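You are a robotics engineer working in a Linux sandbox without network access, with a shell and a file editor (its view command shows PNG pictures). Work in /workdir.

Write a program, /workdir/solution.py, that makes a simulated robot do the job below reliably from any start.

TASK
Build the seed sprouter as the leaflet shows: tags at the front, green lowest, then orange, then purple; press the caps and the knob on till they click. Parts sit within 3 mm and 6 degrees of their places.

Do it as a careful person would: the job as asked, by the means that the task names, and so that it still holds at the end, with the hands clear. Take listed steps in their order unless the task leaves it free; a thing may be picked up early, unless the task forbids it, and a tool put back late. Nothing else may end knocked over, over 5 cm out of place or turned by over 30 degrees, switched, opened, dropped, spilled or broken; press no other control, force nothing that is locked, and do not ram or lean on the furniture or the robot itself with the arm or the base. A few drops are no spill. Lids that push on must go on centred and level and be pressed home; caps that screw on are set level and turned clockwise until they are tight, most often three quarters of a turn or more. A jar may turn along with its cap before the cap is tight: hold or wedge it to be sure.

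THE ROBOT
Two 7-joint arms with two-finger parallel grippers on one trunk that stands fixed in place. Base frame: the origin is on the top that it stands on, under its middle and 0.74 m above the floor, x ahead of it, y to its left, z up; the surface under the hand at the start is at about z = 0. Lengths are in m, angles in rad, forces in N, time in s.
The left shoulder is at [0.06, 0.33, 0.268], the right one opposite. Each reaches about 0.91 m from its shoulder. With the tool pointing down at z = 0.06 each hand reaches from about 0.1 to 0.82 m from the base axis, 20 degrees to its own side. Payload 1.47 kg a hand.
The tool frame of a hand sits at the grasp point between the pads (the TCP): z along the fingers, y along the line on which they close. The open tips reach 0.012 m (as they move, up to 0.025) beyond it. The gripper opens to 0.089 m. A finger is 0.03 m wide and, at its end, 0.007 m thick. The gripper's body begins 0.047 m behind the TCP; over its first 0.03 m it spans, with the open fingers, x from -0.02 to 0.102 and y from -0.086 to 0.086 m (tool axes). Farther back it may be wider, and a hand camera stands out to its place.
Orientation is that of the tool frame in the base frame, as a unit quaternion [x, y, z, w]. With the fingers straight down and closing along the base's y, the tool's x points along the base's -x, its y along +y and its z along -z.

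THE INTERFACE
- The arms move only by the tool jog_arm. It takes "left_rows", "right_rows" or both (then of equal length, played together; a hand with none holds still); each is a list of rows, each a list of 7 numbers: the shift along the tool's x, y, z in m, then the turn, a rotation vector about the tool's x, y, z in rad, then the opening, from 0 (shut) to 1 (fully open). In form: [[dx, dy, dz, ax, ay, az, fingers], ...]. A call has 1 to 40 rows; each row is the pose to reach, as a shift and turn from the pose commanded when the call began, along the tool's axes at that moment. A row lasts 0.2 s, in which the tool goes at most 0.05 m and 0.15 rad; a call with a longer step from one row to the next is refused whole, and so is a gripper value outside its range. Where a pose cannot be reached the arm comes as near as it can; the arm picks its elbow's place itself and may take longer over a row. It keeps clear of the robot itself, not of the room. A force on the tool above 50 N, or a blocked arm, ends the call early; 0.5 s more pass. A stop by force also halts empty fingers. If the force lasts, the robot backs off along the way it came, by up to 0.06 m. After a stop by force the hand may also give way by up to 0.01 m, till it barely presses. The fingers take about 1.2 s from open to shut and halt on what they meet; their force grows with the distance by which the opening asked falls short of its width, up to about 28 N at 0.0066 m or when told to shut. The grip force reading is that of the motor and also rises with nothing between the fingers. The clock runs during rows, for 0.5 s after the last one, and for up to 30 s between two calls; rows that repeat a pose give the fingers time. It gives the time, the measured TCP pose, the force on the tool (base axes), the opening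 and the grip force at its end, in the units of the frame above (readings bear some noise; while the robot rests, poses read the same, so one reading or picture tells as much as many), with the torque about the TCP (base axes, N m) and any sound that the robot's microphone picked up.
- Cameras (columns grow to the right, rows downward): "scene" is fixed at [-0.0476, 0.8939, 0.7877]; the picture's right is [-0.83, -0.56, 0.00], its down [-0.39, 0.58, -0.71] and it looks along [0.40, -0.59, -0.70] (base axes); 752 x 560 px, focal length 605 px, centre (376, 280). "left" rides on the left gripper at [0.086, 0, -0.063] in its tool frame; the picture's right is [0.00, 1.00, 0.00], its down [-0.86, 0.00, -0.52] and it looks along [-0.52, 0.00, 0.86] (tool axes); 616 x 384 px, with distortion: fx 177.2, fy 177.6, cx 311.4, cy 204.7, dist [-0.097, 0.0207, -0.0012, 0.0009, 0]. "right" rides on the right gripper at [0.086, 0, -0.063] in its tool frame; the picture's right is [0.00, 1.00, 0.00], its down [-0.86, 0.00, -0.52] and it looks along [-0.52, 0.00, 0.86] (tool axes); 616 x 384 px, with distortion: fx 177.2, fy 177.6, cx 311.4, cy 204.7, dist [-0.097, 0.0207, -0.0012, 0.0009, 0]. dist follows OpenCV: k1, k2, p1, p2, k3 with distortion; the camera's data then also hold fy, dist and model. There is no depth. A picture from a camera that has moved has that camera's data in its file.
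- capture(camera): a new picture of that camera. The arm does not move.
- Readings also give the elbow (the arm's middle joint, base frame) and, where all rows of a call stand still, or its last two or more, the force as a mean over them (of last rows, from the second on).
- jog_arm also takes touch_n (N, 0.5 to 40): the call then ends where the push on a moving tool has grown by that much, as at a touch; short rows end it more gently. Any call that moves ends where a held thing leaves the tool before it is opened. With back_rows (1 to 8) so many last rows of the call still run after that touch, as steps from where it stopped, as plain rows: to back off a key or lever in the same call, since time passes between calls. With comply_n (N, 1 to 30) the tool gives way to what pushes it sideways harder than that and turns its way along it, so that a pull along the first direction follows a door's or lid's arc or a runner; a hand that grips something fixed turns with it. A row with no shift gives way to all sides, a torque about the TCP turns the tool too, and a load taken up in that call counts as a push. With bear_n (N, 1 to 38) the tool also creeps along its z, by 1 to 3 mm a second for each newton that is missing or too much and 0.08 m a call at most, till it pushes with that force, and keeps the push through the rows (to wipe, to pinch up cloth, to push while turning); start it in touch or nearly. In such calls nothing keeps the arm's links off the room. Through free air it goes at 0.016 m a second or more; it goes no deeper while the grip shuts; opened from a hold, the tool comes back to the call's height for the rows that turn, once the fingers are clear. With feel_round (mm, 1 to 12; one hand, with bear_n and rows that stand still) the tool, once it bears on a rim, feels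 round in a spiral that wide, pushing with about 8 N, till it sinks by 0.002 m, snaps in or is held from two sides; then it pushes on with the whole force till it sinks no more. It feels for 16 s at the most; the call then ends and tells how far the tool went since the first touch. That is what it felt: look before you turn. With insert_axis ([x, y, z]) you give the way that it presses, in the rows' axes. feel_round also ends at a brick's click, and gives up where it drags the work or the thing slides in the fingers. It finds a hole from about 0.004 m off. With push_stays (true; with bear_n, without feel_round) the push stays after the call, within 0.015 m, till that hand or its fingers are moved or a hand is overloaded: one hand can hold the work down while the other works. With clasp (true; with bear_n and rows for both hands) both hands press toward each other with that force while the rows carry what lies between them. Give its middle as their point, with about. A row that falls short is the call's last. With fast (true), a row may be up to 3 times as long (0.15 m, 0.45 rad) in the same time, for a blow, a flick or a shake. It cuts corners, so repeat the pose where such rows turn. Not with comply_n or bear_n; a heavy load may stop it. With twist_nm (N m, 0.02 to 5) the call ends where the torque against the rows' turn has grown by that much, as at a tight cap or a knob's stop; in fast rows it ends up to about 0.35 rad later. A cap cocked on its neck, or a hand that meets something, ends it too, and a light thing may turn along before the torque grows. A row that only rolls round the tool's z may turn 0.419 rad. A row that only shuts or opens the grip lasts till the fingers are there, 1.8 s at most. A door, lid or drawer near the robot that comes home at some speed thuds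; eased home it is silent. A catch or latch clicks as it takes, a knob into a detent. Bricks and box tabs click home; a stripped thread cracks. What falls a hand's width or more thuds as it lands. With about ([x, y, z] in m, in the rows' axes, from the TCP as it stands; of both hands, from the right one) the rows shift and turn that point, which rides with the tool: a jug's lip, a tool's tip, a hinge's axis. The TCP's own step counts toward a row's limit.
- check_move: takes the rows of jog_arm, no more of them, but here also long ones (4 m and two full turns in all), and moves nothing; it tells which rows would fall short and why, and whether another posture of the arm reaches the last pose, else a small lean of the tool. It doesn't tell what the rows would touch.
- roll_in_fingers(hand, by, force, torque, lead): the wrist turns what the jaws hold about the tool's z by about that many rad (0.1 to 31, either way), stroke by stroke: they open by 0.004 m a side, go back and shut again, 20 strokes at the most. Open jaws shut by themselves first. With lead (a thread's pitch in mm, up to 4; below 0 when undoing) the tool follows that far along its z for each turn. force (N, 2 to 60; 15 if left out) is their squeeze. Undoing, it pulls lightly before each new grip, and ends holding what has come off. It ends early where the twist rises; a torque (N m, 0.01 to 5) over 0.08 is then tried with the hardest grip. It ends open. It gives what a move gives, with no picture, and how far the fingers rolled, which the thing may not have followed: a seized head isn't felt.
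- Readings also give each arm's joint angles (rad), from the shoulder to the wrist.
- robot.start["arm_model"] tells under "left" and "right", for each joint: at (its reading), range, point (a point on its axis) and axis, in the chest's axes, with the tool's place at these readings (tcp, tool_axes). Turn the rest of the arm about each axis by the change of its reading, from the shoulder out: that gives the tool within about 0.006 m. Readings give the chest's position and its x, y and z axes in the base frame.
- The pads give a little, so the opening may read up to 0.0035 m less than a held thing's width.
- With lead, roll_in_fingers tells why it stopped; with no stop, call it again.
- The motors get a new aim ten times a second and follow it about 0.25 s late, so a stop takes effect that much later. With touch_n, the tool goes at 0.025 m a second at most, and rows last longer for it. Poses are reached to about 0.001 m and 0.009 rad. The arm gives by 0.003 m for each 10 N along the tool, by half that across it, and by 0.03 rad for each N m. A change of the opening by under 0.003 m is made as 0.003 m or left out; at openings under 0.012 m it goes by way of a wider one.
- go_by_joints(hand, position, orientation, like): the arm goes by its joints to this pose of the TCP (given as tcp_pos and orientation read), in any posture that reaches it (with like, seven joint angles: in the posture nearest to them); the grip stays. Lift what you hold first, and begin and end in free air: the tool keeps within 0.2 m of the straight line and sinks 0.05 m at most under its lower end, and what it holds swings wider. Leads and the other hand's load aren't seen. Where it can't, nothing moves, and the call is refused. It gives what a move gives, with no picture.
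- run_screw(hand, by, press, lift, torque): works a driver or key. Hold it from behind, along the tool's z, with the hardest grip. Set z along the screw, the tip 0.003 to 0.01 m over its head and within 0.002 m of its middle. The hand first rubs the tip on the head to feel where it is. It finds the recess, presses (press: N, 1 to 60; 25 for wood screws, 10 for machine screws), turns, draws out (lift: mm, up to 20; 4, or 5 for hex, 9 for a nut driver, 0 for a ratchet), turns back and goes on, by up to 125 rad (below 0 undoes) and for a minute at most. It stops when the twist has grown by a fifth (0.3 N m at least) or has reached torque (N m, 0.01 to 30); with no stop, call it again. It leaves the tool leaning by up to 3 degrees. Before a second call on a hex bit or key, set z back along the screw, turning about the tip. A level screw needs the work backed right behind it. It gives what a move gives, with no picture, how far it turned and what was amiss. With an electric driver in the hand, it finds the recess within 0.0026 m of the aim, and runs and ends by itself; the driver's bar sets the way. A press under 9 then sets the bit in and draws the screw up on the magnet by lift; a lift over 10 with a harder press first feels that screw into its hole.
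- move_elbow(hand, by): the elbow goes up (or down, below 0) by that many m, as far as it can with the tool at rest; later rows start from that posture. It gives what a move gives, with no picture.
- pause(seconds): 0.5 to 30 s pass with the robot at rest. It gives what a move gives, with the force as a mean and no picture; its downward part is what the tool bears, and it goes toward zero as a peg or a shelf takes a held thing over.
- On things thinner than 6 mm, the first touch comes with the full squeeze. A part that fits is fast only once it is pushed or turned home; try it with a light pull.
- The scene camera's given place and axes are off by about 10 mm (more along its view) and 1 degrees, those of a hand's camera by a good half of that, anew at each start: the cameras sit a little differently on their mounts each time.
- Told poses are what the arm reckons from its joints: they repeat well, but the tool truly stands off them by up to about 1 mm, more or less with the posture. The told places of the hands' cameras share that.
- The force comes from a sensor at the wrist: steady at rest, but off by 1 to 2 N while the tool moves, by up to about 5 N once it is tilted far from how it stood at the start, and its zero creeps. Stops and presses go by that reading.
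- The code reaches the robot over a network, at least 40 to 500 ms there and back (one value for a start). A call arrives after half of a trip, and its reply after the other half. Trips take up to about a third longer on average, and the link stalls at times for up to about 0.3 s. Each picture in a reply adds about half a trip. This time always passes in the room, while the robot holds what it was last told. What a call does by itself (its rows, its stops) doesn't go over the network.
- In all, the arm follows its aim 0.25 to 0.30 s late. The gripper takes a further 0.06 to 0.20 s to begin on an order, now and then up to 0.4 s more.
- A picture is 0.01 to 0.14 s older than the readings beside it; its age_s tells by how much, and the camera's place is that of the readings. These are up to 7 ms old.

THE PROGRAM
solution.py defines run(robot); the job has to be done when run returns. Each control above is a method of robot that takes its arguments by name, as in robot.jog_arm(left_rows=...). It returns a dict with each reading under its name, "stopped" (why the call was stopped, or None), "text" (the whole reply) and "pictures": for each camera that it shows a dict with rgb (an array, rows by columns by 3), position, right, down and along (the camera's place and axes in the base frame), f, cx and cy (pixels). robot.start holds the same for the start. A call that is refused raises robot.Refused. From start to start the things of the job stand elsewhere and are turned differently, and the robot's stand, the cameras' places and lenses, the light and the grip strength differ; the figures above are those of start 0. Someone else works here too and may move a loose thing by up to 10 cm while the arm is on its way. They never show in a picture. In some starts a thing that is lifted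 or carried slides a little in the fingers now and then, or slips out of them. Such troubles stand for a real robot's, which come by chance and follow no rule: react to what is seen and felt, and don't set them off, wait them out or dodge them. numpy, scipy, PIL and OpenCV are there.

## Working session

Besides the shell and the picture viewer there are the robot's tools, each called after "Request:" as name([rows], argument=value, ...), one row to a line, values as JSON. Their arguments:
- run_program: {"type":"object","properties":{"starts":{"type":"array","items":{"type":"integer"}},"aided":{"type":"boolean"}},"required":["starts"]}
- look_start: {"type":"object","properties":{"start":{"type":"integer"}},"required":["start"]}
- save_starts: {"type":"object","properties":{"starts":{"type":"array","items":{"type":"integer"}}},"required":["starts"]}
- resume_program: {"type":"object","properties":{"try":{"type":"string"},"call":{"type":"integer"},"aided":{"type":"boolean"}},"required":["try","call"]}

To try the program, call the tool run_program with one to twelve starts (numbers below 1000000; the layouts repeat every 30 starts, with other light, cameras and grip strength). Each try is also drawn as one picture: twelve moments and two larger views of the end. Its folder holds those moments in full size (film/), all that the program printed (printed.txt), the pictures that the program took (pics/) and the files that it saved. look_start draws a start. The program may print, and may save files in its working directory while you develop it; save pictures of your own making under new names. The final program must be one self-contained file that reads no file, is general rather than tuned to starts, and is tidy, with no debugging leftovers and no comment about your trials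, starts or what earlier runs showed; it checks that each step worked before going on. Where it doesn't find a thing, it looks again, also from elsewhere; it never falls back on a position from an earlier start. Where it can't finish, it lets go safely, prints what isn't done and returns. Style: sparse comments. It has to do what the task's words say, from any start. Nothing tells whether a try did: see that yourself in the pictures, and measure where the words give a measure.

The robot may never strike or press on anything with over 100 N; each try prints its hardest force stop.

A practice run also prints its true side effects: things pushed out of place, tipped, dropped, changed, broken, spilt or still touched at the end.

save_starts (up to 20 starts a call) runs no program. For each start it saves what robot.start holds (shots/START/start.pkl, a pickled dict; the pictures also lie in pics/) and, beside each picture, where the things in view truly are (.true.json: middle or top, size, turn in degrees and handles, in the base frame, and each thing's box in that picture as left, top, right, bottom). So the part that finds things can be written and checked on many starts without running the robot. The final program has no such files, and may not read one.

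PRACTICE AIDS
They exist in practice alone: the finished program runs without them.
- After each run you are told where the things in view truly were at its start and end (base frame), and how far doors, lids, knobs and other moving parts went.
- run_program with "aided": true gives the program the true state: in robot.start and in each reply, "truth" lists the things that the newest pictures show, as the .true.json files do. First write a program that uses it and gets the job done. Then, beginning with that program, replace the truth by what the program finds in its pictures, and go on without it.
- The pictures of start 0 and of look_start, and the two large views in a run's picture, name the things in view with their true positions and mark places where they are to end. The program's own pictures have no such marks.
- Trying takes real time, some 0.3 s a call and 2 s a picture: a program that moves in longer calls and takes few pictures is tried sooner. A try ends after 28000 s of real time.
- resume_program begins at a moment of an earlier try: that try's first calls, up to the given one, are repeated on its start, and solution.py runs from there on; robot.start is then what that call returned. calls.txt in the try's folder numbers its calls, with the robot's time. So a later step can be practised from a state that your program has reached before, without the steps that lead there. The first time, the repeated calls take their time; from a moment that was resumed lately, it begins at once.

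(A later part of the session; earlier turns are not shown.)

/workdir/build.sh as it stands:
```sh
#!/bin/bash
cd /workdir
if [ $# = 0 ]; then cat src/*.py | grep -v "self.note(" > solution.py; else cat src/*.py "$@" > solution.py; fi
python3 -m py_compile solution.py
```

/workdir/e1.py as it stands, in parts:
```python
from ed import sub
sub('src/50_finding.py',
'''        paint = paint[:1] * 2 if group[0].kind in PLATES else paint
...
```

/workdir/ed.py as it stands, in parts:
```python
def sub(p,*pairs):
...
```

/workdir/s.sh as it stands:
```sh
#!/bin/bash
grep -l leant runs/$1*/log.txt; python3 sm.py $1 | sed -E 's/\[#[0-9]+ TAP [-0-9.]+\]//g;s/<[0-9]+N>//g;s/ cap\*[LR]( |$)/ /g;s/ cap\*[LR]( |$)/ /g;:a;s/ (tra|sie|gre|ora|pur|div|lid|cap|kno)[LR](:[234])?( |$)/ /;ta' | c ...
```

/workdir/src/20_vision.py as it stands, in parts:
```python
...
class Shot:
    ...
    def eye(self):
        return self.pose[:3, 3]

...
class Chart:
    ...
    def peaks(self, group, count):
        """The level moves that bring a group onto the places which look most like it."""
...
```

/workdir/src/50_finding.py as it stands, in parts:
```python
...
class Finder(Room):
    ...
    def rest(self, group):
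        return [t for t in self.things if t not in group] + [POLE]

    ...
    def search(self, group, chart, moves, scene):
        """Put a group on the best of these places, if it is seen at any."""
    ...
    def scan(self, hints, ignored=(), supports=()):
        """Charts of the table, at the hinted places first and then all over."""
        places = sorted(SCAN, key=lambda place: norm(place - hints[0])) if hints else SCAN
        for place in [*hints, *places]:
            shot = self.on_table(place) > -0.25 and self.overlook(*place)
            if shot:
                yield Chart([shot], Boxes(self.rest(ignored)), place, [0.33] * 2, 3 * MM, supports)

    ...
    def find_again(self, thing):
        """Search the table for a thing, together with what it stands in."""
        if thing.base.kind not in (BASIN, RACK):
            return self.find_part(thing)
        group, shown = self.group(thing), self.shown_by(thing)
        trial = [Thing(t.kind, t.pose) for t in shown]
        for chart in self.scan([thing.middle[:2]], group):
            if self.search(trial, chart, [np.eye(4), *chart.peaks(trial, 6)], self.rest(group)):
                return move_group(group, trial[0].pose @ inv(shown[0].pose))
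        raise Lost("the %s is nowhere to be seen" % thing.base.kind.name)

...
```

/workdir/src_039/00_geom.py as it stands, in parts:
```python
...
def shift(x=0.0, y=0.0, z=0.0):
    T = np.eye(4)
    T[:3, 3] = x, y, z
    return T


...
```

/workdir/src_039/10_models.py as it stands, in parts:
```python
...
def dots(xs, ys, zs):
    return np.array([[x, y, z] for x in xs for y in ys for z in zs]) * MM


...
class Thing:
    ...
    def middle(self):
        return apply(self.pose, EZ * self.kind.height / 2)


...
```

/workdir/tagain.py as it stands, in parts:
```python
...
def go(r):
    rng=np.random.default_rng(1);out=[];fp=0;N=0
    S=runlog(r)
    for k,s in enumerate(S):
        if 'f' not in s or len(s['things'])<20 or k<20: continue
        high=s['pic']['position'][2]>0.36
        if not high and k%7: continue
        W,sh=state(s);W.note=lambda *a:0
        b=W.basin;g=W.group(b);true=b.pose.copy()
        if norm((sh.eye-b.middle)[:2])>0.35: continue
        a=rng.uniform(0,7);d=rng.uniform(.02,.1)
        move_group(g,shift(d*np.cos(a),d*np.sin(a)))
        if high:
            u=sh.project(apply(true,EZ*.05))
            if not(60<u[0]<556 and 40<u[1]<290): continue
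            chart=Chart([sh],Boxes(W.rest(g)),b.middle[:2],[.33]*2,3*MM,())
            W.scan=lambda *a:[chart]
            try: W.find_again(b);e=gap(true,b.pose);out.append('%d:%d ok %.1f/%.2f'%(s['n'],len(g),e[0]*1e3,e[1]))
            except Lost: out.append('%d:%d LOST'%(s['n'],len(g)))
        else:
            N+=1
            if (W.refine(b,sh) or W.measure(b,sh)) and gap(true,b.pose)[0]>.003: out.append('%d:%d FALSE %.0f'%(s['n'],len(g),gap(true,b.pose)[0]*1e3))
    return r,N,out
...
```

View /workdir/v/a.png

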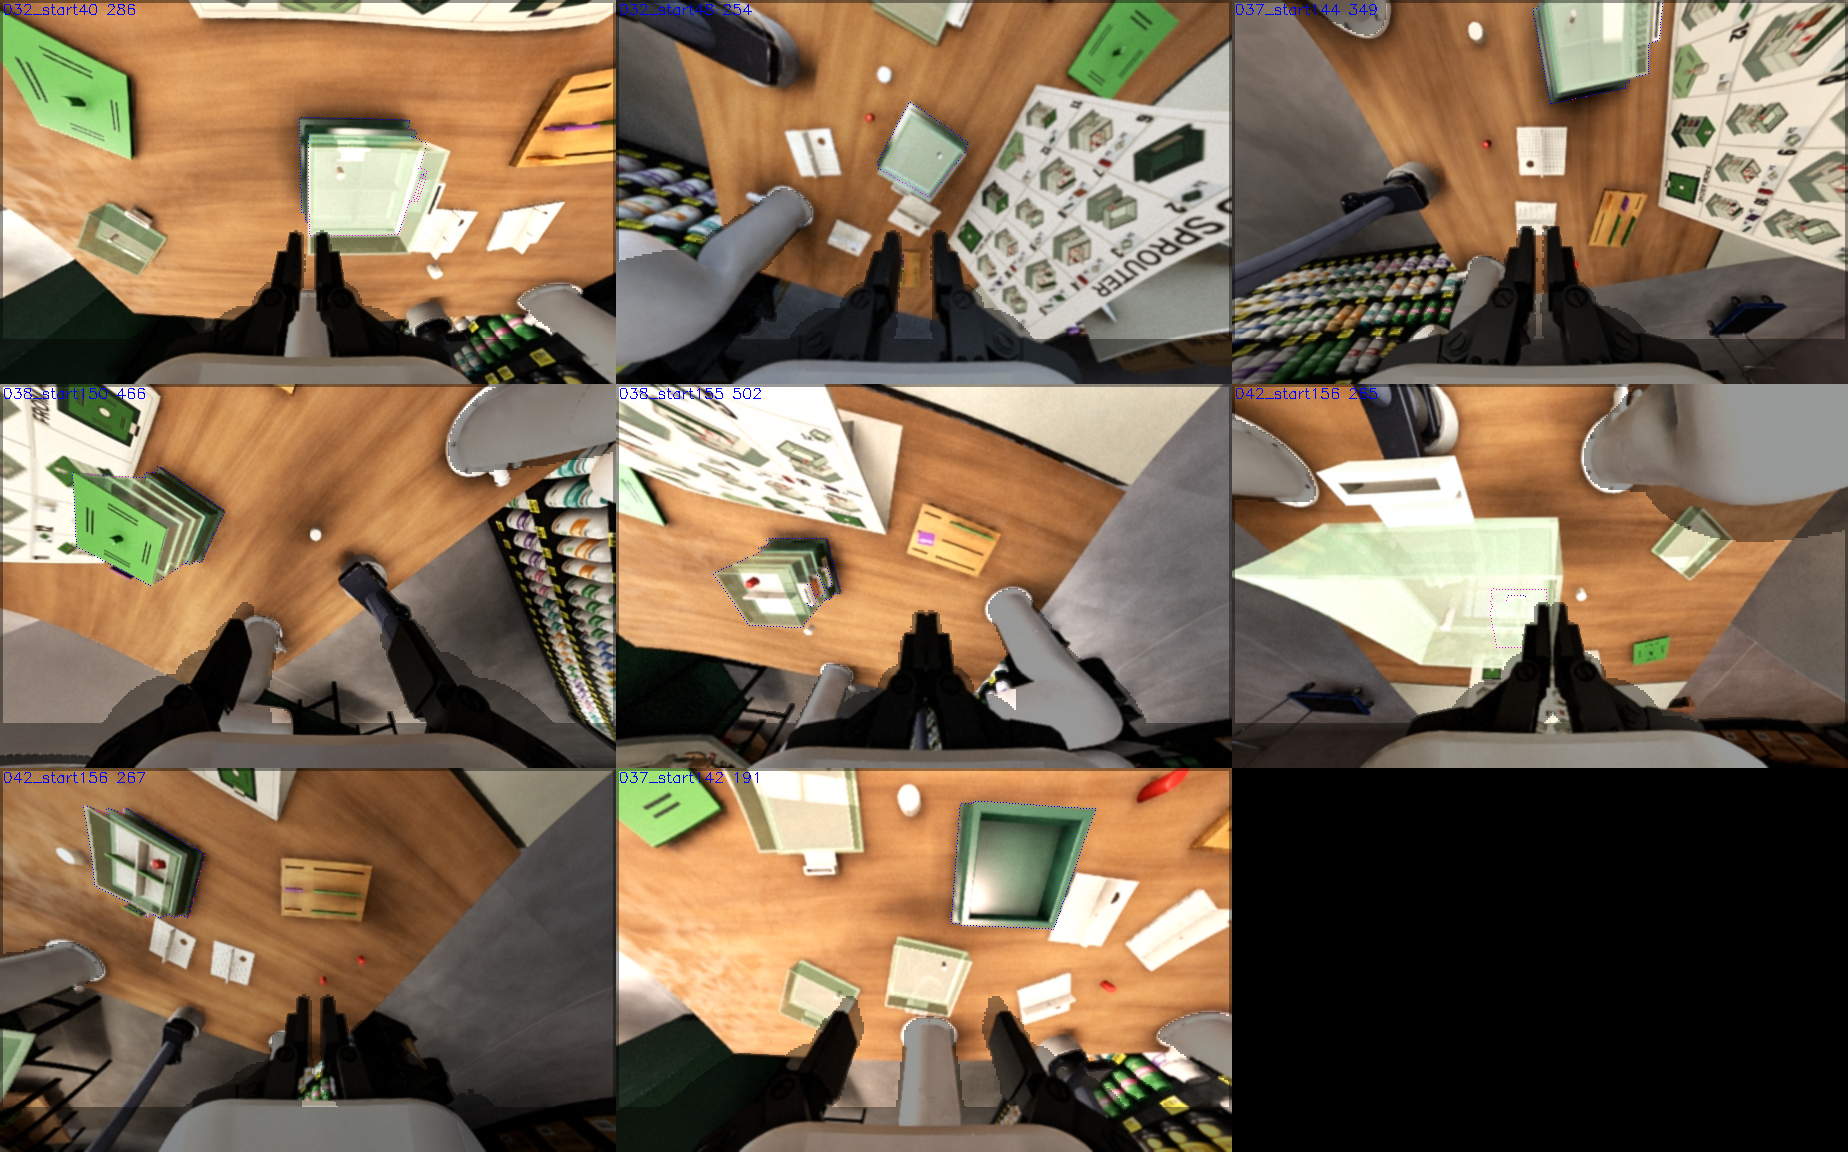

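```bash
cd /workdir && cat > e3.py <<'EOF'
from ed import sub
sub('src/50_finding.py',
'''        for chart in self.scan([thing.middle[:2]], group):
            if self.search(trial, chart, [np.eye(4), *chart.peaks(trial, 6)], self.rest(group)):
''','''        nearby = [shift(*way) for way in dots(range(-100, 101, 20), range(-100, 101, 20), [0])]
        for chart in self.scan([thing.middle[:2]], group):
            if self.search(trial, chart, chart.peaks(trial, 6) + nearby, self.rest(group)):
''')
EOF
python3 e3.py; sed -i 's/if not high and k%7: continue/if not high or len(out)>3: continue/' tagain.py; time timeout 570 python3 tagain.py 032_start4[1247] 037_start139 037_start14[04] 038_start149 038_start15 042 | cut -c1-260
```

```text
032_start41 0 ['176:1 ok 0.9/0.00', '277:4 ok 3.4/0.01']
032_start42 0 ['129:1 ok 1.0/0.00', '249:3 ok 1.3/0.00']
032_start44 0 ['499:12 ok 1.0/0.00']
032_start47 0 ['74:1 ok 1.0/0.00', '93:1 ok 1.9/0.00', '633:16 ok 1.0/0.01']
037_start139 0 ['117:1 ok 2.1/0.01', '297:6 ok 2.1/0.00', '351:8 ok 1.5/0.00', '468:10 ok 0.2/0.00']
037_start140 0 ['51:1 ok 0.5/0.00', '186:2 ok 2.2/0.01', '205:2 ok 0.8/0.00', '215:2 ok 2.9/0.00']
037_start144 0 ['349:7 ok 1.6/0.00']
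038_start149 0 ['127:1 ok 1.0/0.00', '152:1 ok 1.0/0.00', '540:14 ok 0.2/0.00', '595:14 ok 0.2/0.01']
038_start150 0 ['466:17 ok 1.4/0.00', '483:17 ok 1.0/0.00']
038_start154 0 ['182:2 ok 2.0/0.00']
038_start155 0 ['502:14 ok 2.8/0.01']
042_start156 0 ['263:6 ok 1.9/0.01', '265:6 LOST', '267:6 ok 1.6/0.00']
042_start165 0 ['116:1 ok 0.6/0.00', '284:3 ok 1.4/0.00', '343:3 ok 1.0/0.00']
real	2m57.921s
user	5m24.528s
sys	0m5.792s
```

```bash
cd /workdir && ./build.sh dev_log.py && rm -rf src_043 && cp -r src src_043 && df -h /workdir | tail -1
```

```text
/dev/vda        252G  5.2G   76G   7% /
```

Request:
run_program(starts=[156,163,165,168,169,170,171,172,173,174,175,176], aided=true)

```text
start 156: the program ran to its end; ended at 1150 s after 513 calls; force stops 0; side effects: none; picture: runs/043_start156/film.png
truly, at the start (base frame, m): sprouter basin middle [0.417, 0.129, 0.023], turned -91.0 degrees; sprouting tray middle [0.237, 0.333, 0.021], turned 106.0 degrees; seed sieve middle [0.251, 0.086, 0.014], turned -95.0 degrees; sieve divider middle [0.513, -0.227, 0.017], turned -65.0 degrees; mung tag middle [0.548, -0.114, 0.019], turned -65.0 degrees; sprouting tray middle [0.492, 0.3, 0.021], turned -88.0 degrees; seed sieve middle [0.448, -0.015, 0.014], turned -95.0 degrees; sieve divider middle [0.549, -0.21, 0.017], turned -65.0 degrees; lentil tag middle [0.475, -0.149, 0.019], turned -65.0 degrees; seed sieve middle [0.273, -0.069, 0.014], turned -82.0 degrees; sieve divider middle [0.585, -0.193, 0.017], turned -65.0 degrees; radish tag middle [0.512, -0.132, 0.019], turned -65.0 degrees; sprouting tray middle [0.23, 0.533, 0.021], turned 148.0 degrees; sprouter lid middle [0.596, 0.552, 0.013], turned -166.0 degrees; siphon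 cap middle [0.515, 0.422, 0.008], turned 27.0 degrees; siphon cap middle [0.536, 0.088, 0.008], turned 152.0 degrees
truly, at the end (base frame, m): sprouter basin middle [0.417, 0.129, 0.023], turned -91.0 degrees; sprouting tray middle [0.405, 0.13, 0.095], turned -92.0 degrees; seed sieve middle [0.418, 0.13, 0.092], turned -92.0 degrees; mung tag middle [0.339, 0.131, 0.064], turned -92.0 degrees; sprouting tray middle [0.405, 0.129, 0.06], turned -92.0 degrees; seed sieve middle [0.417, 0.129, 0.057], turned -91.0 degrees; lentil tag middle [0.34, 0.132, 0.099], turned 89.0 degrees; seed sieve middle [0.417, 0.13, 0.127], turned -92.0 degrees; radish tag middle [0.34, 0.132, 0.134], turned 88.0 degrees; sprouting tray middle [0.405, 0.13, 0.13], turned -92.0 degrees; sprouter lid middle [0.417, 0.131, 0.157], turned 88.0 degrees; siphon cap middle [0.443, 0.103, 0.126], turned 52.0 degrees; siphon cap middle [0.443, 0.103, 0.091], turned 50.0 degrees; lid knob middle [0.417, 0.131, 0.167], turned 26.0 degrees
The sprouter is built.

start 163: the program ran to its end; ended at 1436 s after 659 calls; force stops 0; side effects: none; picture: runs/043_start163/film.png
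truly, at the start (base frame, m): sprouter basin middle [0.453, 0.151, 0.023], turned -82.0 degrees; sprouting tray middle [0.317, 0.338, 0.021], turned -92.0 degrees; seed sieve middle [0.257, 0.049, 0.014], turned -177.0 degrees; sieve divider middle [0.5, -0.224, 0.017], turned -98.0 degrees; mung tag middle [0.591, -0.148, 0.019], turned -98.0 degrees; sprouting tray middle [0.486, 0.323, 0.021], turned -85.0 degrees; seed sieve middle [0.48, -0.021, 0.014], turned 108.0 degrees; sieve divider middle [0.54, -0.229, 0.017], turned -98.0 degrees; lentil tag middle [0.512, -0.137, 0.019], turned -98.0 degrees; seed sieve middle [0.253, -0.104, 0.014], turned -93.0 degrees; sieve divider middle [0.58, -0.234, 0.017], turned -98.0 degrees; radish tag middle [0.551, -0.143, 0.019], turned -98.0 degrees; sprouting tray middle [0.277, 0.512, 0.021], turned -75.0 degrees; sprouter lid middle [0.547, 0.523, 0.013], turned -7.0 degrees; siphon cap middle [0.314, 0.227, 0.008], turned -143.0 degrees; siphon cap middle [0.292, 0.126, 0.008], turned 5.0 degrees
truly, at the end (base frame, m): sprouter basin middle [0.453, 0.151, 0.023], turned -82.0 degrees; sprouting tray middle [0.44, 0.15, 0.095], turned -82.0 degrees; seed sieve middle [0.453, 0.151, 0.092], turned -82.0 degrees; mung tag middle [0.376, 0.14, 0.064], turned 98.0 degrees; sprouting tray middle [0.441, 0.15, 0.06], turned -82.0 degrees; seed sieve middle [0.454, 0.152, 0.057], turned -82.0 degrees; sieve divider middle [0.453, 0.151, 0.095], turned 98.0 degrees; lentil tag middle [0.377, 0.14, 0.099], turned 98.0 degrees; seed sieve middle [0.452, 0.151, 0.127], turned -82.0 degrees; sieve divider middle [0.451, 0.151, 0.13], turned -82.0 degrees; radish tag middle [0.375, 0.14, 0.134], turned 98.0 degrees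; sprouting tray middle [0.44, 0.149, 0.13], turned -82.0 degrees; sprouter lid middle [0.452, 0.151, 0.157], turned -82.0 degrees; siphon cap middle [0.482, 0.129, 0.126], turned 90.0 degrees; siphon cap middle [0.483, 0.129, 0.056], turned 22.0 degrees; siphon cap middle [0.482, 0.129, 0.091], turned 129.0 degrees
Setback: the cap left the fingers.
Setback: the cap is not where it was.
The sprouter is built.

start 165: the program ran to its end; ended at 1209 s after 556 calls; force stops 0; side effects: none; picture: runs/043_start165/film.png
truly, at the start (base frame, m): sprouter basin middle [0.405, -0.256, 0.023], turned 173.0 degrees; sprouting tray middle [0.279, -0.076, 0.021], turned 86.0 degrees; seed sieve middle [0.322, -0.424, 0.014], turned 74.0 degrees; sieve divider middle [0.425, -0.62, 0.017], turned -90.0 degrees; mung tag middle [0.505, -0.533, 0.019], turned -90.0 degrees; sprouting tray middle [0.45, -0.067, 0.021], turned -86.0 degrees; seed sieve middle [0.67, -0.583, 0.014], turned 72.0 degrees; sieve divider middle [0.465, -0.62, 0.017], turned -90.0 degrees; lentil tag middle [0.425, -0.533, 0.019], turned -90.0 degrees; seed sieve middle [0.279, -0.577, 0.014], turned -93.0 degrees; sieve divider middle [0.505, -0.62, 0.017], turned -90.0 degrees; radish tag middle [0.465, -0.533, 0.019], turned -90.0 degrees; sprouting tray middle [0.276, 0.148, 0.021], turned 5.0 degrees; sprouter lid middle [0.531, 0.123, 0.013], turned -177.0 degrees; siphon cap middle [0.29, -0.314, 0.008], turned -29.0 degrees; siphon cap middle [0.382, 0.118, 0.008], turned -121.0 degrees
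truly, at the end (base frame, m): sprouter basin middle [0.405, -0.256, 0.023], turned 173.0 degrees; sprouting tray middle [0.408, -0.243, 0.095], turned 173.0 degrees; seed sieve middle [0.407, -0.255, 0.057], turned 173.0 degrees; mung tag middle [0.415, -0.178, 0.064], turned -7.0 degrees; sprouting tray middle [0.407, -0.243, 0.06], turned 173.0 degrees; seed sieve middle [0.406, -0.256, 0.127], turned 173.0 degrees; sieve divider middle [0.407, -0.255, 0.095], turned 174.0 degrees; seed sieve middle [0.407, -0.255, 0.092], turned 173.0 degrees; sieve divider middle [0.406, -0.256, 0.13], turned 174.0 degrees; radish tag middle [0.415, -0.178, 0.134], turned -6.0 degrees; sprouting tray middle [0.408, -0.243, 0.13], turned 173.0 degrees; sprouter lid middle [0.406, -0.256, 0.157], turned -7.0 degrees; siphon cap middle [0.377, -0.278, 0.056], turned 87.0 degrees; siphon cap middle [0.378, -0.278, 0.091], turned 45.0 degrees; lid knob middle [0.406, -0.256, 0.167], turned 31.0 degrees; slotted parts board middle [0.466, -0.595, 0.007], turned -90.0 degrees
Setback: the fingers missed the cap.
Setback: the cap left the fingers.
The sprouter is built.

start 168: the program ran to its end; ended at 1180 s after 555 calls; force stops 0; side effects: none; picture: runs/043_start168/film.png
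truly, at the start (base frame, m): sprouter basin middle [0.322, -0.048, 0.023], turned -7.0 degrees; sprouting tray middle [0.22, 0.191, 0.021], turned 90.0 degrees; seed sieve middle [0.104, -0.15, 0.014], turned 27.0 degrees; sieve divider middle [0.401, -0.457, 0.017], turned -67.0 degrees; mung tag middle [0.441, -0.346, 0.019], turned -67.0 degrees; sprouting tray middle [0.388, 0.125, 0.021], turned -90.0 degrees; seed sieve middle [0.374, -0.206, 0.014], turned -99.0 degrees; sieve divider middle [0.438, -0.442, 0.017], turned -67.0 degrees; lentil tag middle [0.367, -0.377, 0.019], turned -67.0 degrees; seed sieve middle [0.233, -0.367, 0.014], turned -97.0 degrees; sieve divider middle [0.474, -0.426, 0.017], turned -67.0 degrees; radish tag middle [0.404, -0.361, 0.019], turned -67.0 degrees; sprouting tray middle [0.273, 0.357, 0.021], turned -48.0 degrees; sprouter lid middle [0.554, 0.272, 0.013], turned 93.0 degrees; siphon cap middle [0.261, -0.265, 0.008], turned -90.0 degrees; siphon cap middle [0.158, 0.06, 0.008], turned 5.0 degrees
truly, at the end (base frame, m): sprouter basin middle [0.322, -0.048, 0.023], turned -7.0 degrees; sprouting tray middle [0.321, -0.061, 0.095], turned -7.0 degrees; seed sieve middle [0.322, -0.048, 0.092], turned -7.0 degrees; mung tag middle [0.313, -0.125, 0.064], turned -7.0 degrees; sprouting tray middle [0.321, -0.06, 0.06], turned -7.0 degrees; seed sieve middle [0.323, -0.048, 0.057], turned -7.0 degrees; lentil tag middle [0.313, -0.126, 0.099], turned -7.0 degrees; seed sieve middle [0.322, -0.048, 0.127], turned -7.0 degrees; radish tag middle [0.312, -0.125, 0.134], turned -7.0 degrees; sprouting tray middle [0.32, -0.06, 0.13], turned -7.0 degrees; sprouter lid middle [0.321, -0.048, 0.157], turned 83.0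 degrees; lid knob middle [0.321, -0.048, 0.167], turned 126.0 degrees; slotted parts board middle [0.428, -0.418, 0.007], turned -67.0 degrees
The sprouter is built.

start 169: the program ran to its end; ended at 1267 s after 569 calls; force stops 0; side effects: none; picture: runs/043_start169/film.png
truly, at the start (base frame, m): sprouter basin middle [0.388, 0.095, 0.023], turned -49.0 degrees; sprouting tray middle [0.323, 0.276, 0.021], turned 138.0 degrees; seed sieve middle [0.229, 0.033, 0.014], turned -127.0 degrees; sieve divider middle [0.142, -0.216, 0.017], turned -126.0 degrees; mung tag middle [0.258, -0.193, 0.019], turned -126.0 degrees; sprouting tray middle [0.543, 0.164, 0.021], turned -138.0 degrees; seed sieve middle [0.294, -0.088, 0.014], turned -128.0 degrees; sieve divider middle [0.174, -0.24, 0.017], turned -126.0 degrees; lentil tag middle [0.193, -0.146, 0.019], turned -126.0 degrees; seed sieve middle [0.089, 0.094, 0.014], turned -154.0 degrees; sieve divider middle [0.206, -0.263, 0.017], turned -126.0 degrees; radish tag middle [0.225, -0.169, 0.019], turned -126.0 degrees; sprouting tray middle [0.466, 0.467, 0.021], turned -63.0 degrees; sprouter lid middle [0.683, 0.439, 0.013], turned -147.0 degrees; siphon cap middle [0.421, -0.049, 0.008], turned -58.0 degrees; siphon cap middle [0.653, 0.189, 0.008], turned 164.0 degrees
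truly, at the end (base frame, m): sprouter basin middle [0.388, 0.095, 0.023], turned -49.0 degrees; sprouting tray middle [0.379, 0.087, 0.095], turned -49.0 degrees; seed sieve middle [0.389, 0.095, 0.057], turned -49.0 degrees; sieve divider middle [0.389, 0.094, 0.06], turned 131.0 degrees; mung tag middle [0.33, 0.043, 0.064], turned 131.0 degrees; sprouting tray middle [0.379, 0.087, 0.06], turned -49.0 degrees; seed sieve middle [0.389, 0.095, 0.092], turned -49.0 degrees; sieve divider middle [0.389, 0.095, 0.095], turned 131.0 degrees; lentil tag middle [0.33, 0.043, 0.099], turned -49.0 degrees; seed sieve middle [0.389, 0.094, 0.127], turned -49.0 degrees; sieve divider middle [0.389, 0.094, 0.13], turned 131.0 degrees; radish tag middle [0.33, 0.042, 0.134], turned 131.0 degrees; sprouting tray middle [0.379, 0.086, 0.13], turned -49.0 degrees; sprouter lid middle [0.388, 0.094, 0.157], turned 131.0 degrees; siphon cap middle [0.426, 0.092, 0.126], turned 172.0 degrees; lid knob middle [0.388, 0.094, 0.167], turned 132.0 degrees
The sprouter is built.

start 170: the program ran to its end; ended at 1357 s after 538 calls; force stops 1, the hardest at 50 N; side effects: none; picture: runs/043_start170/film.png
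truly, at the start (base frame, m): sprouter basin middle [0.41, -0.05, 0.023], turned -90.0 degrees; sprouting tray middle [0.236, 0.116, 0.021], turned -109.0 degrees; seed sieve middle [0.162, -0.186, 0.014], turned -61.0 degrees; sieve divider middle [0.52, -0.438, 0.017], turned -88.0 degrees; mung tag middle [0.596, -0.348, 0.019], turned -88.0 degrees; sprouting tray middle [0.489, 0.121, 0.021], turned -89.0 degrees; seed sieve middle [0.506, -0.197, 0.014], turned -93.0 degrees; sieve divider middle [0.559, -0.436, 0.017], turned -88.0 degrees; lentil tag middle [0.516, -0.351, 0.019], turned -88.0 degrees; seed sieve middle [0.312, -0.311, 0.014], turned -75.0 degrees; sieve divider middle [0.599, -0.435, 0.017], turned -88.0 degrees; radish tag middle [0.556, -0.349, 0.019], turned -88.0 degrees; sprouting tray middle [0.347, 0.337, 0.021], turned -20.0 degrees; sprouter lid middle [0.511, 0.27, 0.013], turned 93.0 degrees; siphon cap middle [0.284, -0.034, 0.008], turned 117.0 degrees; siphon cap middle [0.331, -0.155, 0.008], turned -142.0 degrees
truly, at the end (base frame, m): sprouter basin middle [0.357, -0.057, 0.023], turned -89.0 degrees; sprouting tray middle [0.345, -0.059, 0.095], turned -89.0 degrees; seed sieve middle [0.358, -0.059, 0.092], turned -89.0 degrees; sieve divider middle [0.358, -0.058, 0.06], turned -89.0 degrees; mung tag middle [0.278, -0.059, 0.064], turned 91.0 degrees; sprouting tray middle [0.345, -0.058, 0.06], turned -89.0 degrees; seed sieve middle [0.358, -0.058, 0.057], turned -89.0 degrees; sieve divider middle [0.358, -0.059, 0.095], turned -88.0 degrees; lentil tag middle [0.28, -0.06, 0.099], turned -89.0 degrees; seed sieve middle [0.357, -0.059, 0.127], turned -89.0 degrees; sieve divider middle [0.599, -0.435,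 0.017], turned -88.0 degrees; radish tag middle [0.556, -0.349, 0.019], turned -88.0 degrees; sprouting tray middle [0.345, -0.059, 0.13], turned -89.0 degrees; sprouter lid middle [0.511, 0.27, 0.013], turned 93.0 degrees; siphon cap middle [0.384, -0.083, 0.056], turned -165.0 degrees; siphon cap middle [0.417, 0.298, 0.007], turned -57.0 degrees
Setback: the fingers met something above the cap.
Setback: the fingers met something above the cap.
Setback: the fingers met something above the cap.
Setback: the left arm did not arrive (stopped in row 4 (left hand): the held thing left the tool; the commanded pose is now the measured one).
Stopped: the cap is nowhere to be seen. Not done: cap, purple tag, divider, lid, knob.

start 171: the program ran to its end; ended at 1429 s after 546 calls; force stops 0; side effects: none; picture: runs/043_start171/film.png
truly, at the start (base frame, m): sprouter basin middle [0.367, 0.143, 0.023], turned -91.0 degrees; sprouting tray middle [0.327, 0.296, 0.021], turned -88.0 degrees; seed sieve middle [0.197, 0.107, 0.014], turned -58.0 degrees; sieve divider middle [0.457, -0.274, 0.017], turned -75.0 degrees; mung tag middle [0.511, -0.169, 0.019], turned -75.0 degrees; sprouting tray middle [0.507, 0.352, 0.021], turned -4.0 degrees; seed sieve middle [0.5, -0.038, 0.014], turned -166.0 degrees; sieve divider middle [0.495, -0.263, 0.017], turned -75.0 degrees; lentil tag middle [0.434, -0.19, 0.019], turned -75.0 degrees; seed sieve middle [0.302, -0.089, 0.014], turned -83.0 degrees; sieve divider middle [0.534, -0.253, 0.017], turned -75.0 degrees; radish tag middle [0.472, -0.179, 0.019], turned -75.0 degrees; sprouting tray middle [0.266, 0.5, 0.021], turned -66.0 degrees; sprouter lid middle [0.486, 0.55, 0.013], turned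 165.0 degrees; siphon cap middle [0.273, -0.003, 0.008], turned -167.0 degrees; siphon cap middle [0.149, 0.308, 0.008], turned 89.0 degrees
truly, at the end (base frame, m): sprouter basin middle [0.367, 0.143, 0.023], turned -91.0 degrees; sprouting tray middle [0.354, 0.143, 0.06], turned -91.0 degrees; seed sieve middle [0.366, 0.143, 0.057], turned -91.0 degrees; sieve divider middle [0.365, 0.143, 0.095], turned -91.0 degrees; mung tag middle [0.288, 0.145, 0.064], turned 89.0 degrees; sprouting tray middle [0.353, 0.143, 0.095], turned -91.0 degrees; seed sieve middle [0.366, 0.143, 0.092], turned -91.0 degrees; sieve divider middle [0.366, 0.143, 0.06], turned -91.0 degrees; lentil tag middle [0.289, 0.144, 0.099], turned 89.0 degrees; seed sieve middle [0.366, 0.144, 0.127], turned -91.0 degrees; sieve divider middle [0.366, 0.144, 0.13], turned 89.0 degrees; radish tag middle [0.287, 0.145, 0.134], turned 89.0 degrees; sprouting tray middle [0.353, 0.143, 0.13], turned -91.0 degrees; sprouter lid middle [0.365, 0.143, 0.157], turned 89.0 degrees; siphon cap middle [0.391, 0.116, 0.091], turned 57.0 degrees; siphon cap middle [0.391, 0.117, 0.126], turned 159.0 degrees
Setback: no way to take the cap.
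Setback: the left arm did not arrive (None).
Setback: no way to take the cap.
The sprouter is built.

start 172: the program ran to its end; ended at 1528 s after 634 calls; force stops 0; side effects: none; picture: runs/043_start172/film.png
truly, at the start (base frame, m): sprouter basin middle [0.389, 0.224, 0.023], turned -91.0 degrees; sprouting tray middle [0.215, 0.34, 0.021], turned -103.0 degrees; seed sieve middle [0.162, 0.093, 0.014], turned -157.0 degrees; sieve divider middle [0.416, -0.131, 0.017], turned -101.0 degrees; mung tag middle [0.51, -0.06, 0.019], turned -101.0 degrees; sprouting tray middle [0.459, 0.473, 0.021], turned -91.0 degrees; seed sieve middle [0.338, 0.078, 0.014], turned -94.0 degrees; sieve divider middle [0.455, -0.138, 0.017], turned -101.0 degrees; lentil tag middle [0.432, -0.045, 0.019], turned -101.0 degrees; seed sieve middle [0.303, -0.091, 0.014], turned -122.0 degrees; sieve divider middle [0.494, -0.145, 0.017], turned -101.0 degrees; radish tag middle [0.471, -0.053, 0.019], turned -101.0 degrees; sprouting tray middle [0.167, 0.548, 0.021], turned -124.0 degrees; sprouter lid middle [0.496, 0.657, 0.013], turned -159.0 degrees; siphon cap middle [0.517, 0.35, 0.008], turned -136.0 degrees; siphon cap middle [0.266, 0.227, 0.008], turned -78.0 degrees
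truly, at the end (base frame, m): sprouter basin middle [0.389, 0.224, 0.023], turned -91.0 degrees; sprouting tray middle [0.376, 0.224, 0.06], turned -91.0 degrees; seed sieve middle [0.389, 0.224, 0.092], turned -91.0 degrees; mung tag middle [0.31, 0.225, 0.064], turned -92.0 degrees; sprouting tray middle [0.376, 0.224, 0.095], turned -91.0 degrees; seed sieve middle [0.389, 0.224, 0.057], turned -91.0 degrees; lentil tag middle [0.311, 0.225, 0.099], turned -91.0 degrees; seed sieve middle [0.388, 0.225, 0.127], turned -91.0 degrees; sieve divider middle [0.388, 0.225, 0.13], turned -91.0 degrees; radish tag middle [0.31, 0.226, 0.134], turned -91.0 degrees; sprouting tray middle [0.375, 0.224, 0.13], turned -91.0 degrees; sprouter lid middle [0.387, 0.224, 0.157], turned 179.0 degrees; siphon cap middle [0.413, 0.198, 0.126], turned -129.0 degrees; siphon cap middle [0.414, 0.197, 0.091], turned 162.0 degrees; siphon cap middle [0.414, 0.198, 0.056], turned -156.0 degrees; lid knob middle [0.387, 0.224, 0.167], turned -170.0 degrees
Setback: the tray does not go in.
The sprouter is built.

start 173: the program ran to its end; ended at 1098 s after 515 calls; force stops 0; side effects: none; picture: runs/043_start173/film.png
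truly, at the start (base frame, m): sprouter basin middle [0.382, 0.112, 0.023], turned -128.0 degrees; sprouting tray middle [0.33, 0.414, 0.021], turned -161.0 degrees; seed sieve middle [0.196, 0.01, 0.014], turned 46.0 degrees; sieve divider middle [0.152, -0.23, 0.017], turned -141.0 degrees; mung tag middle [0.27, -0.239, 0.019], turned -141.0 degrees; sprouting tray middle [0.586, 0.188, 0.021], turned -121.0 degrees; seed sieve middle [0.327, -0.1, 0.014], turned -135.0 degrees; sieve divider middle [0.177, -0.262, 0.017], turned -141.0 degrees; lentil tag middle [0.22, -0.176, 0.019], turned -141.0 degrees; seed sieve middle [0.067, -0.135, 0.014], turned -18.0 degrees; sieve divider middle [0.202, -0.293, 0.017], turned -141.0 degrees; radish tag middle [0.245, -0.207, 0.019], turned -141.0 degrees; sprouting tray middle [0.484, 0.531, 0.021], turned 38.0 degrees; sprouter lid middle [0.706, 0.384, 0.013], turned 162.0 degrees; siphon cap middle [0.51, 0.071, 0.008], turned -11.0 degrees; siphon cap middle [0.538, 0.339, 0.008], turned 121.0 degrees
truly, at the end (base frame, m): sprouter basin middle [0.382, 0.112, 0.023], turned -128.0 degrees; sprouting tray middle [0.373, 0.121, 0.095], turned -128.0 degrees; seed sieve middle [0.382, 0.112, 0.057], turned -128.0 degrees; mung tag middle [0.32, 0.161, 0.064], turned -128.0 degrees; sprouting tray middle [0.372, 0.12, 0.06], turned -128.0 degrees; seed sieve middle [0.382, 0.112, 0.092], turned -128.0 degrees; sieve divider middle [0.382, 0.112, 0.095], turned -128.0 degrees; lentil tag middle [0.321, 0.161, 0.099], turned -128.0 degrees; seed sieve middle [0.383, 0.113, 0.127], turned -128.0 degrees; sieve divider middle [0.383, 0.113, 0.13], turned -128.0 degrees; radish tag middle [0.321, 0.162, 0.134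], turned -128.0 degrees; sprouting tray middle [0.372, 0.121, 0.13], turned -128.0 degrees; sprouter lid middle [0.382, 0.113, 0.157], turned 52.0 degrees; lid knob middle [0.382, 0.113, 0.167], turned 159.0 degrees; slotted parts board middle [0.197, -0.246, 0.007], turned -141.0 degrees
The sprouter is built.

start 174: the program ran to its end; ended at 1915 s after 767 calls; force stops 0; side effects: none; picture: runs/043_start174/film.png
truly, at the start (base frame, m): sprouter basin middle [0.413, 0.173, 0.023], turned 91.0 degrees; sprouting tray middle [0.313, 0.325, 0.021], turned -90.0 degrees; seed sieve middle [0.311, 0.012, 0.014], turned 170.0 degrees; sieve divider middle [0.427, -0.215, 0.017], turned -107.0 degrees; mung tag middle [0.528, -0.155, 0.019], turned -107.0 degrees; sprouting tray middle [0.527, 0.344, 0.021], turned -106.0 degrees; seed sieve middle [0.464, -0.006, 0.014], turned -155.0 degrees; sieve divider middle [0.465, -0.227, 0.017], turned -107.0 degrees; lentil tag middle [0.451, -0.132, 0.019], turned -107.0 degrees; seed sieve middle [0.262, -0.16, 0.014], turned -103.0 degrees; sieve divider middle [0.503, -0.238, 0.017], turned -107.0 degrees; radish tag middle [0.49, -0.143, 0.019], turned -107.0 degrees; sprouting tray middle [0.304, 0.508, 0.021], turned -118.0 degrees; sprouter lid middle [0.601, 0.559, 0.013], turned -172.0 degrees; siphon cap middle [0.14, 0.237, 0.008], turned 151.0 degrees; siphon cap middle [0.183, 0.135, 0.008], turned -166.0 degrees
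truly, at the end (base frame, m): sprouter basin middle [0.413, 0.173, 0.023], turned 91.0 degrees; sprouting tray middle [0.426, 0.174, 0.06], turned 91.0 degrees; seed sieve middle [0.414, 0.173, 0.092], turned 91.0 degrees; mung tag middle [0.491, 0.175, 0.064], turned -89.0 degrees; sprouting tray middle [0.426, 0.174, 0.095], turned 91.0 degrees; seed sieve middle [0.414, 0.174, 0.057], turned 91.0 degrees; lentil tag middle [0.491, 0.175, 0.099], turned -89.0 degrees; seed sieve middle [0.414, 0.173, 0.127], turned 91.0 degrees; radish tag middle [0.491, 0.175, 0.134], turned -89.0 degrees; sprouting tray middle [0.426, 0.173, 0.13], turned 91.0 degrees; sprouter lid middle [0.414, 0.172, 0.157], turned -89.0 degrees; lid knob middle [0.414, 0.172, 0.167], turned 157.0 degrees; slotted parts board middle [0.472, -0.203, 0.007], turned -106.0 degrees
Setback: the cap is not where it was.
Setback: the cap has shifted in the fingers.
Setback: the divider left the fingers.
The sprouter is built.

start 175: the program ran to its end; ended at 1548 s after 531 calls; force stops 0; side effects: none; picture: runs/043_start175/film.png
truly, at the start (base frame, m): sprouter basin middle [0.471, 0.157, 0.023], turned 2.0 degrees; sprouting tray middle [0.199, 0.251, 0.021], turned -100.0 degrees; seed sieve middle [0.294, 0.009, 0.014], turned -82.0 degrees; sieve divider middle [0.417, -0.239, 0.017], turned -103.0 degrees; mung tag middle [0.514, -0.172, 0.019], turned -103.0 degrees; sprouting tray middle [0.487, 0.323, 0.021], turned -80.0 degrees; seed sieve middle [0.468, -0.025, 0.014], turned 43.0 degrees; sieve divider middle [0.456, -0.248, 0.017], turned -103.0 degrees; lentil tag middle [0.436, -0.154, 0.019], turned -103.0 degrees; seed sieve middle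 [0.306, -0.151, 0.014], turned -95.0 degrees; sieve divider middle [0.495, -0.257, 0.017], turned -103.0 degrees; radish tag middle [0.475, -0.163, 0.019], turned -103.0 degrees; sprouting tray middle [0.204, 0.431, 0.021], turned -112.0 degrees; sprouter lid middle [0.522, 0.492, 0.013], turned -28.0 degrees; siphon cap middle [0.345, 0.194, 0.008], turned -11.0 degrees; siphon cap middle [0.304, 0.122, 0.008], turned -79.0 degrees
truly, at the end (base frame, m): sprouter basin middle [0.475, 0.157, 0.023], turned 2.0 degrees; sprouting tray middle [0.502, 0.117, 0.102], turned -9.0 degrees; seed sieve middle [0.504, 0.129, 0.099], turned -9.0 degrees; sieve divider middle [0.476, 0.156, 0.06], turned 5.0 degrees; mung tag middle [0.478, 0.077, 0.068], turned -176.0 degrees; sprouting tray middle [0.476, 0.144, 0.06], turned 2.0 degrees; seed sieve middle [0.476, 0.156, 0.057], turned 2.0 degrees; sieve divider middle [0.505, 0.129, 0.102], turned -9.0 degrees; lentil tag middle [0.315, 0.067, 0.002], turned -111.0 degrees; seed sieve middle [0.326, -0.025, 0.014], turned 150.0 degrees; sieve divider middle [0.495, -0.257, 0.017], turned -103.0 degrees; radish tag middle [0.475, -0.163, 0.019], turned -103.0 degrees; sprouting tray middle [0.359, 0.142, 0.043], turned 2.0 degrees; sprouter lid middle [0.522, 0.492, 0.013], turned -28.0 degrees; siphon cap middle [0.5, 0.183, 0.056], turned 135.0 degrees; siphon cap middle [0.2, -0.075, 0.012], turned -29.0 degrees
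Setback: the sieve does not go in.
Stopped: the basin is nowhere to be seen. Not done: sieve, cap, purple tag, divider, lid, knob.

start 176: the program ran to its end; ended at 1200 s after 550 calls; force stops 0; side effects: none; picture: runs/043_start176/film.png
truly, at the start (base frame, m): sprouter basin middle [0.41, 0.05, 0.023], turned -90.0 degrees; sprouting tray middle [0.266, 0.237, 0.021], turned 0.0 degrees; seed sieve middle [0.32, -0.128, 0.014], turned -104.0 degrees; sieve divider middle [0.496, -0.34, 0.017], turned -101.0 degrees; mung tag middle [0.591, -0.27, 0.019], turned -101.0 degrees; sprouting tray middle [0.443, 0.227, 0.021], turned -79.0 degrees; seed sieve middle [0.467, -0.115, 0.014], turned -82.0 degrees; sieve divider middle [0.535, -0.347, 0.017], turned -101.0 degrees; lentil tag middle [0.513, -0.254, 0.019], turned -101.0 degrees; seed sieve middle [0.366, -0.27, 0.014], turned -70.0 degrees; sieve divider middle [0.575, -0.355, 0.017], turned -101.0 degrees; radish tag middle [0.552, -0.262, 0.019], turned -101.0 degrees; sprouting tray middle [0.215, 0.456, 0.021], turned 92.0 degrees; sprouter lid middle [0.621, 0.4, 0.013], turned 123.0 degrees; siphon cap middle [0.247, 0.139, 0.008], turned -11.0 degrees; siphon cap middle [0.297, -0.028, 0.008], turned 120.0 degrees
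truly, at the end (base frame, m): sprouter basin middle [0.41, 0.05, 0.023], turned -90.0 degrees; sprouting tray middle [0.399, 0.051, 0.095], turned -90.0 degrees; seed sieve middle [0.411, 0.05, 0.092], turned -90.0 degrees; mung tag middle [0.333, 0.05, 0.064], turned 90.0 degrees; sprouting tray middle [0.398, 0.05, 0.06], turned -90.0 degrees; seed sieve middle [0.411, 0.049, 0.057], turned -90.0 degrees; lentil tag middle [0.333, 0.05, 0.099], turned 90.0 degrees; seed sieve middle [0.412, 0.05, 0.127], turned -90.0 degrees; radish tag middle [0.334, 0.05, 0.134], turned 90.0 degrees; sprouting tray middle [0.399, 0.05, 0.13], turned -90.0 degrees; sprouter lid middle [0.412, 0.05, 0.157], turned 90.0 degrees; siphon cap middle [0.437, 0.025, 0.091], turned -145.0 degrees; siphon cap middle [0.438, 0.024, 0.126], turned 35.0 degrees; lid knob middle [0.412, 0.05, 0.167], turned -35.0 degrees; slotted parts board middle [0.54, -0.323, 0.007], turned -101.0 degrees
Setback: the cap is not where it was.
The sprouter is built.
```

```bash
cd /workdir && ./s.sh 043; grep -n "TROUBLE\|STOPPED" runs/043_start17[05]/log.txt | cut -c1-200
```

```text
043_start156 labelTrue cap*R traL{#153 0.49 1 0 -4} knoL(1.6) t1150
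043_start163 labelTrue cap*R[#108 cap left the fingers]^x[found z7 t90 e0 t88] cap*L[#126 cap is not where it was]^x^x[found z7 t87 e1 t90] cap*R capR:14 divR:2(4.4) traL^x[found z21 t0 e1 t0][moved #365 98 0.03] divR(4.4) t1436
043_start165 labelTrue cap*R[#51 fingers missed the cap] cap*L^x[found z7 t90 e1 t90][moved #74 86 0.76] cap*L[#101 cap left the fingers]^x[found z7 t90 e0 t88] cap*L sieR{#327 0.92 -1 6 2}{#329 0.92 -1 6 2} traR:3{#417 0.33 -1 -0 -1} knoR:2(1.9) t1209
043_start168 labelTrue cap*L^x[found z7 t90 e1 t88] capR:8 t1180
043_start169 labelTrue cap*L traL{#154 0.44 0 -0 -1} knoL:3(1.7) t1267
043_start170 labelTrue kno*R cap*R[#98 fingers met something above the cap] cap*L[#107 fingers met something above the cap]^x[found z7 t90 e1 t90] cap*L[#130 fingers met something above the cap] traL^ capR:6 cap*L[#475 left arm did not arrive (stopped in row 4 (left hand): the held thing left the tool; the commanded pose is now the measured one)] cap*L^^^^x^^^^^^<thud>x^x^^[#536 STOPPED the cap is nowhere to be seen] t1357
043_start171 labelTrue cap*R[#80 TROUBLE no way to take the cap]^x[found z7 t90 e2 t90] cap*L[#94 left arm did not arrive (None)]^x[found z7 t90 e1 t90][#102 TROUBLE no way to take the cap] capR:12(7.6) t1429
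043_start172 labelTrue cap*R traL:20(5.2)[#202 tray does not go in] greL:5 capR[moved #459 24 3.14] knoL^x[found z12 t0][moved #608 93 0.00] t1527
043_start173 labelTrue kno*R cap*R divL:7 t1098
043_start174 labelTrue cap*R[#50 cap is not where it was] cap*L^x[found z7 t90 e1 t90][moved #68 84 0.09] cap*R sieR{#199 0.81 0 1 75}{#201 0.79 1 0 76} greR(4.2) traL{#285 0.42 -0 -1 1} capR[#452 cap has shifted in the fingers]<thud> capL^x[found z7 t90 e1 t88][moved #476 186 2.59] cap*R[#483 DRAGGED [-1.1 0.5 -0.1] -0.951]^x[found z7 t90 e0 t90] cap*R[#502 DRAGGED [-1. 0.1 0.2] -0.851]^x[found z7 t90 e0 t88] cap*R[#525 DRAGGED [-1.2 -0.1 0.3] -0.957]^x[found z7 t90 e1 t90] divR<thud>[#654 divider left the fingers]^x[found z14 t90 e1 t90] div*R t1915
043_start175 labelTrue cap*R capL[moved #164 24 3.14] divR:9 traL<thud> sieR:20(9.8)[#458 sieve does not go in] sieL^^^^^^^^^^^^^^^^^^^[#529 STOPPED the basin is nowhere to be seen] t1548
043_start176 labelTrue kno*L cap*L[#117 cap is not where it was] cap*R^x[found z7 t90 e388 t0][moved #135 32 0.02] t1200
runs/043_start170/log.txt:48:#98 t274 TROUBLE the fingers met something above the cap
runs/043_start170/log.txt:59:#107 t306 TROUBLE the fingers met something above the cap
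runs/043_start170/log.txt:74:#130 t391 TROUBLE the fingers met something above the cap
runs/043_start170/log.txt:469:#475 t1206 TROUBLE the left arm did not arrive (stopped in row 4 (left hand): the held thing left the tool; the commanded pose is now the measured one)
runs/043_start170/log.txt:549:#536 t1347 STOPPED the cap is nowhere to be seen
runs/043_start175/log.txt:335:#458 t1033 TROUBLE the sieve does not go in
runs/043_start175/log.txt:376:#529 t1536 STOPPED the basin is nowhere to be seen
```

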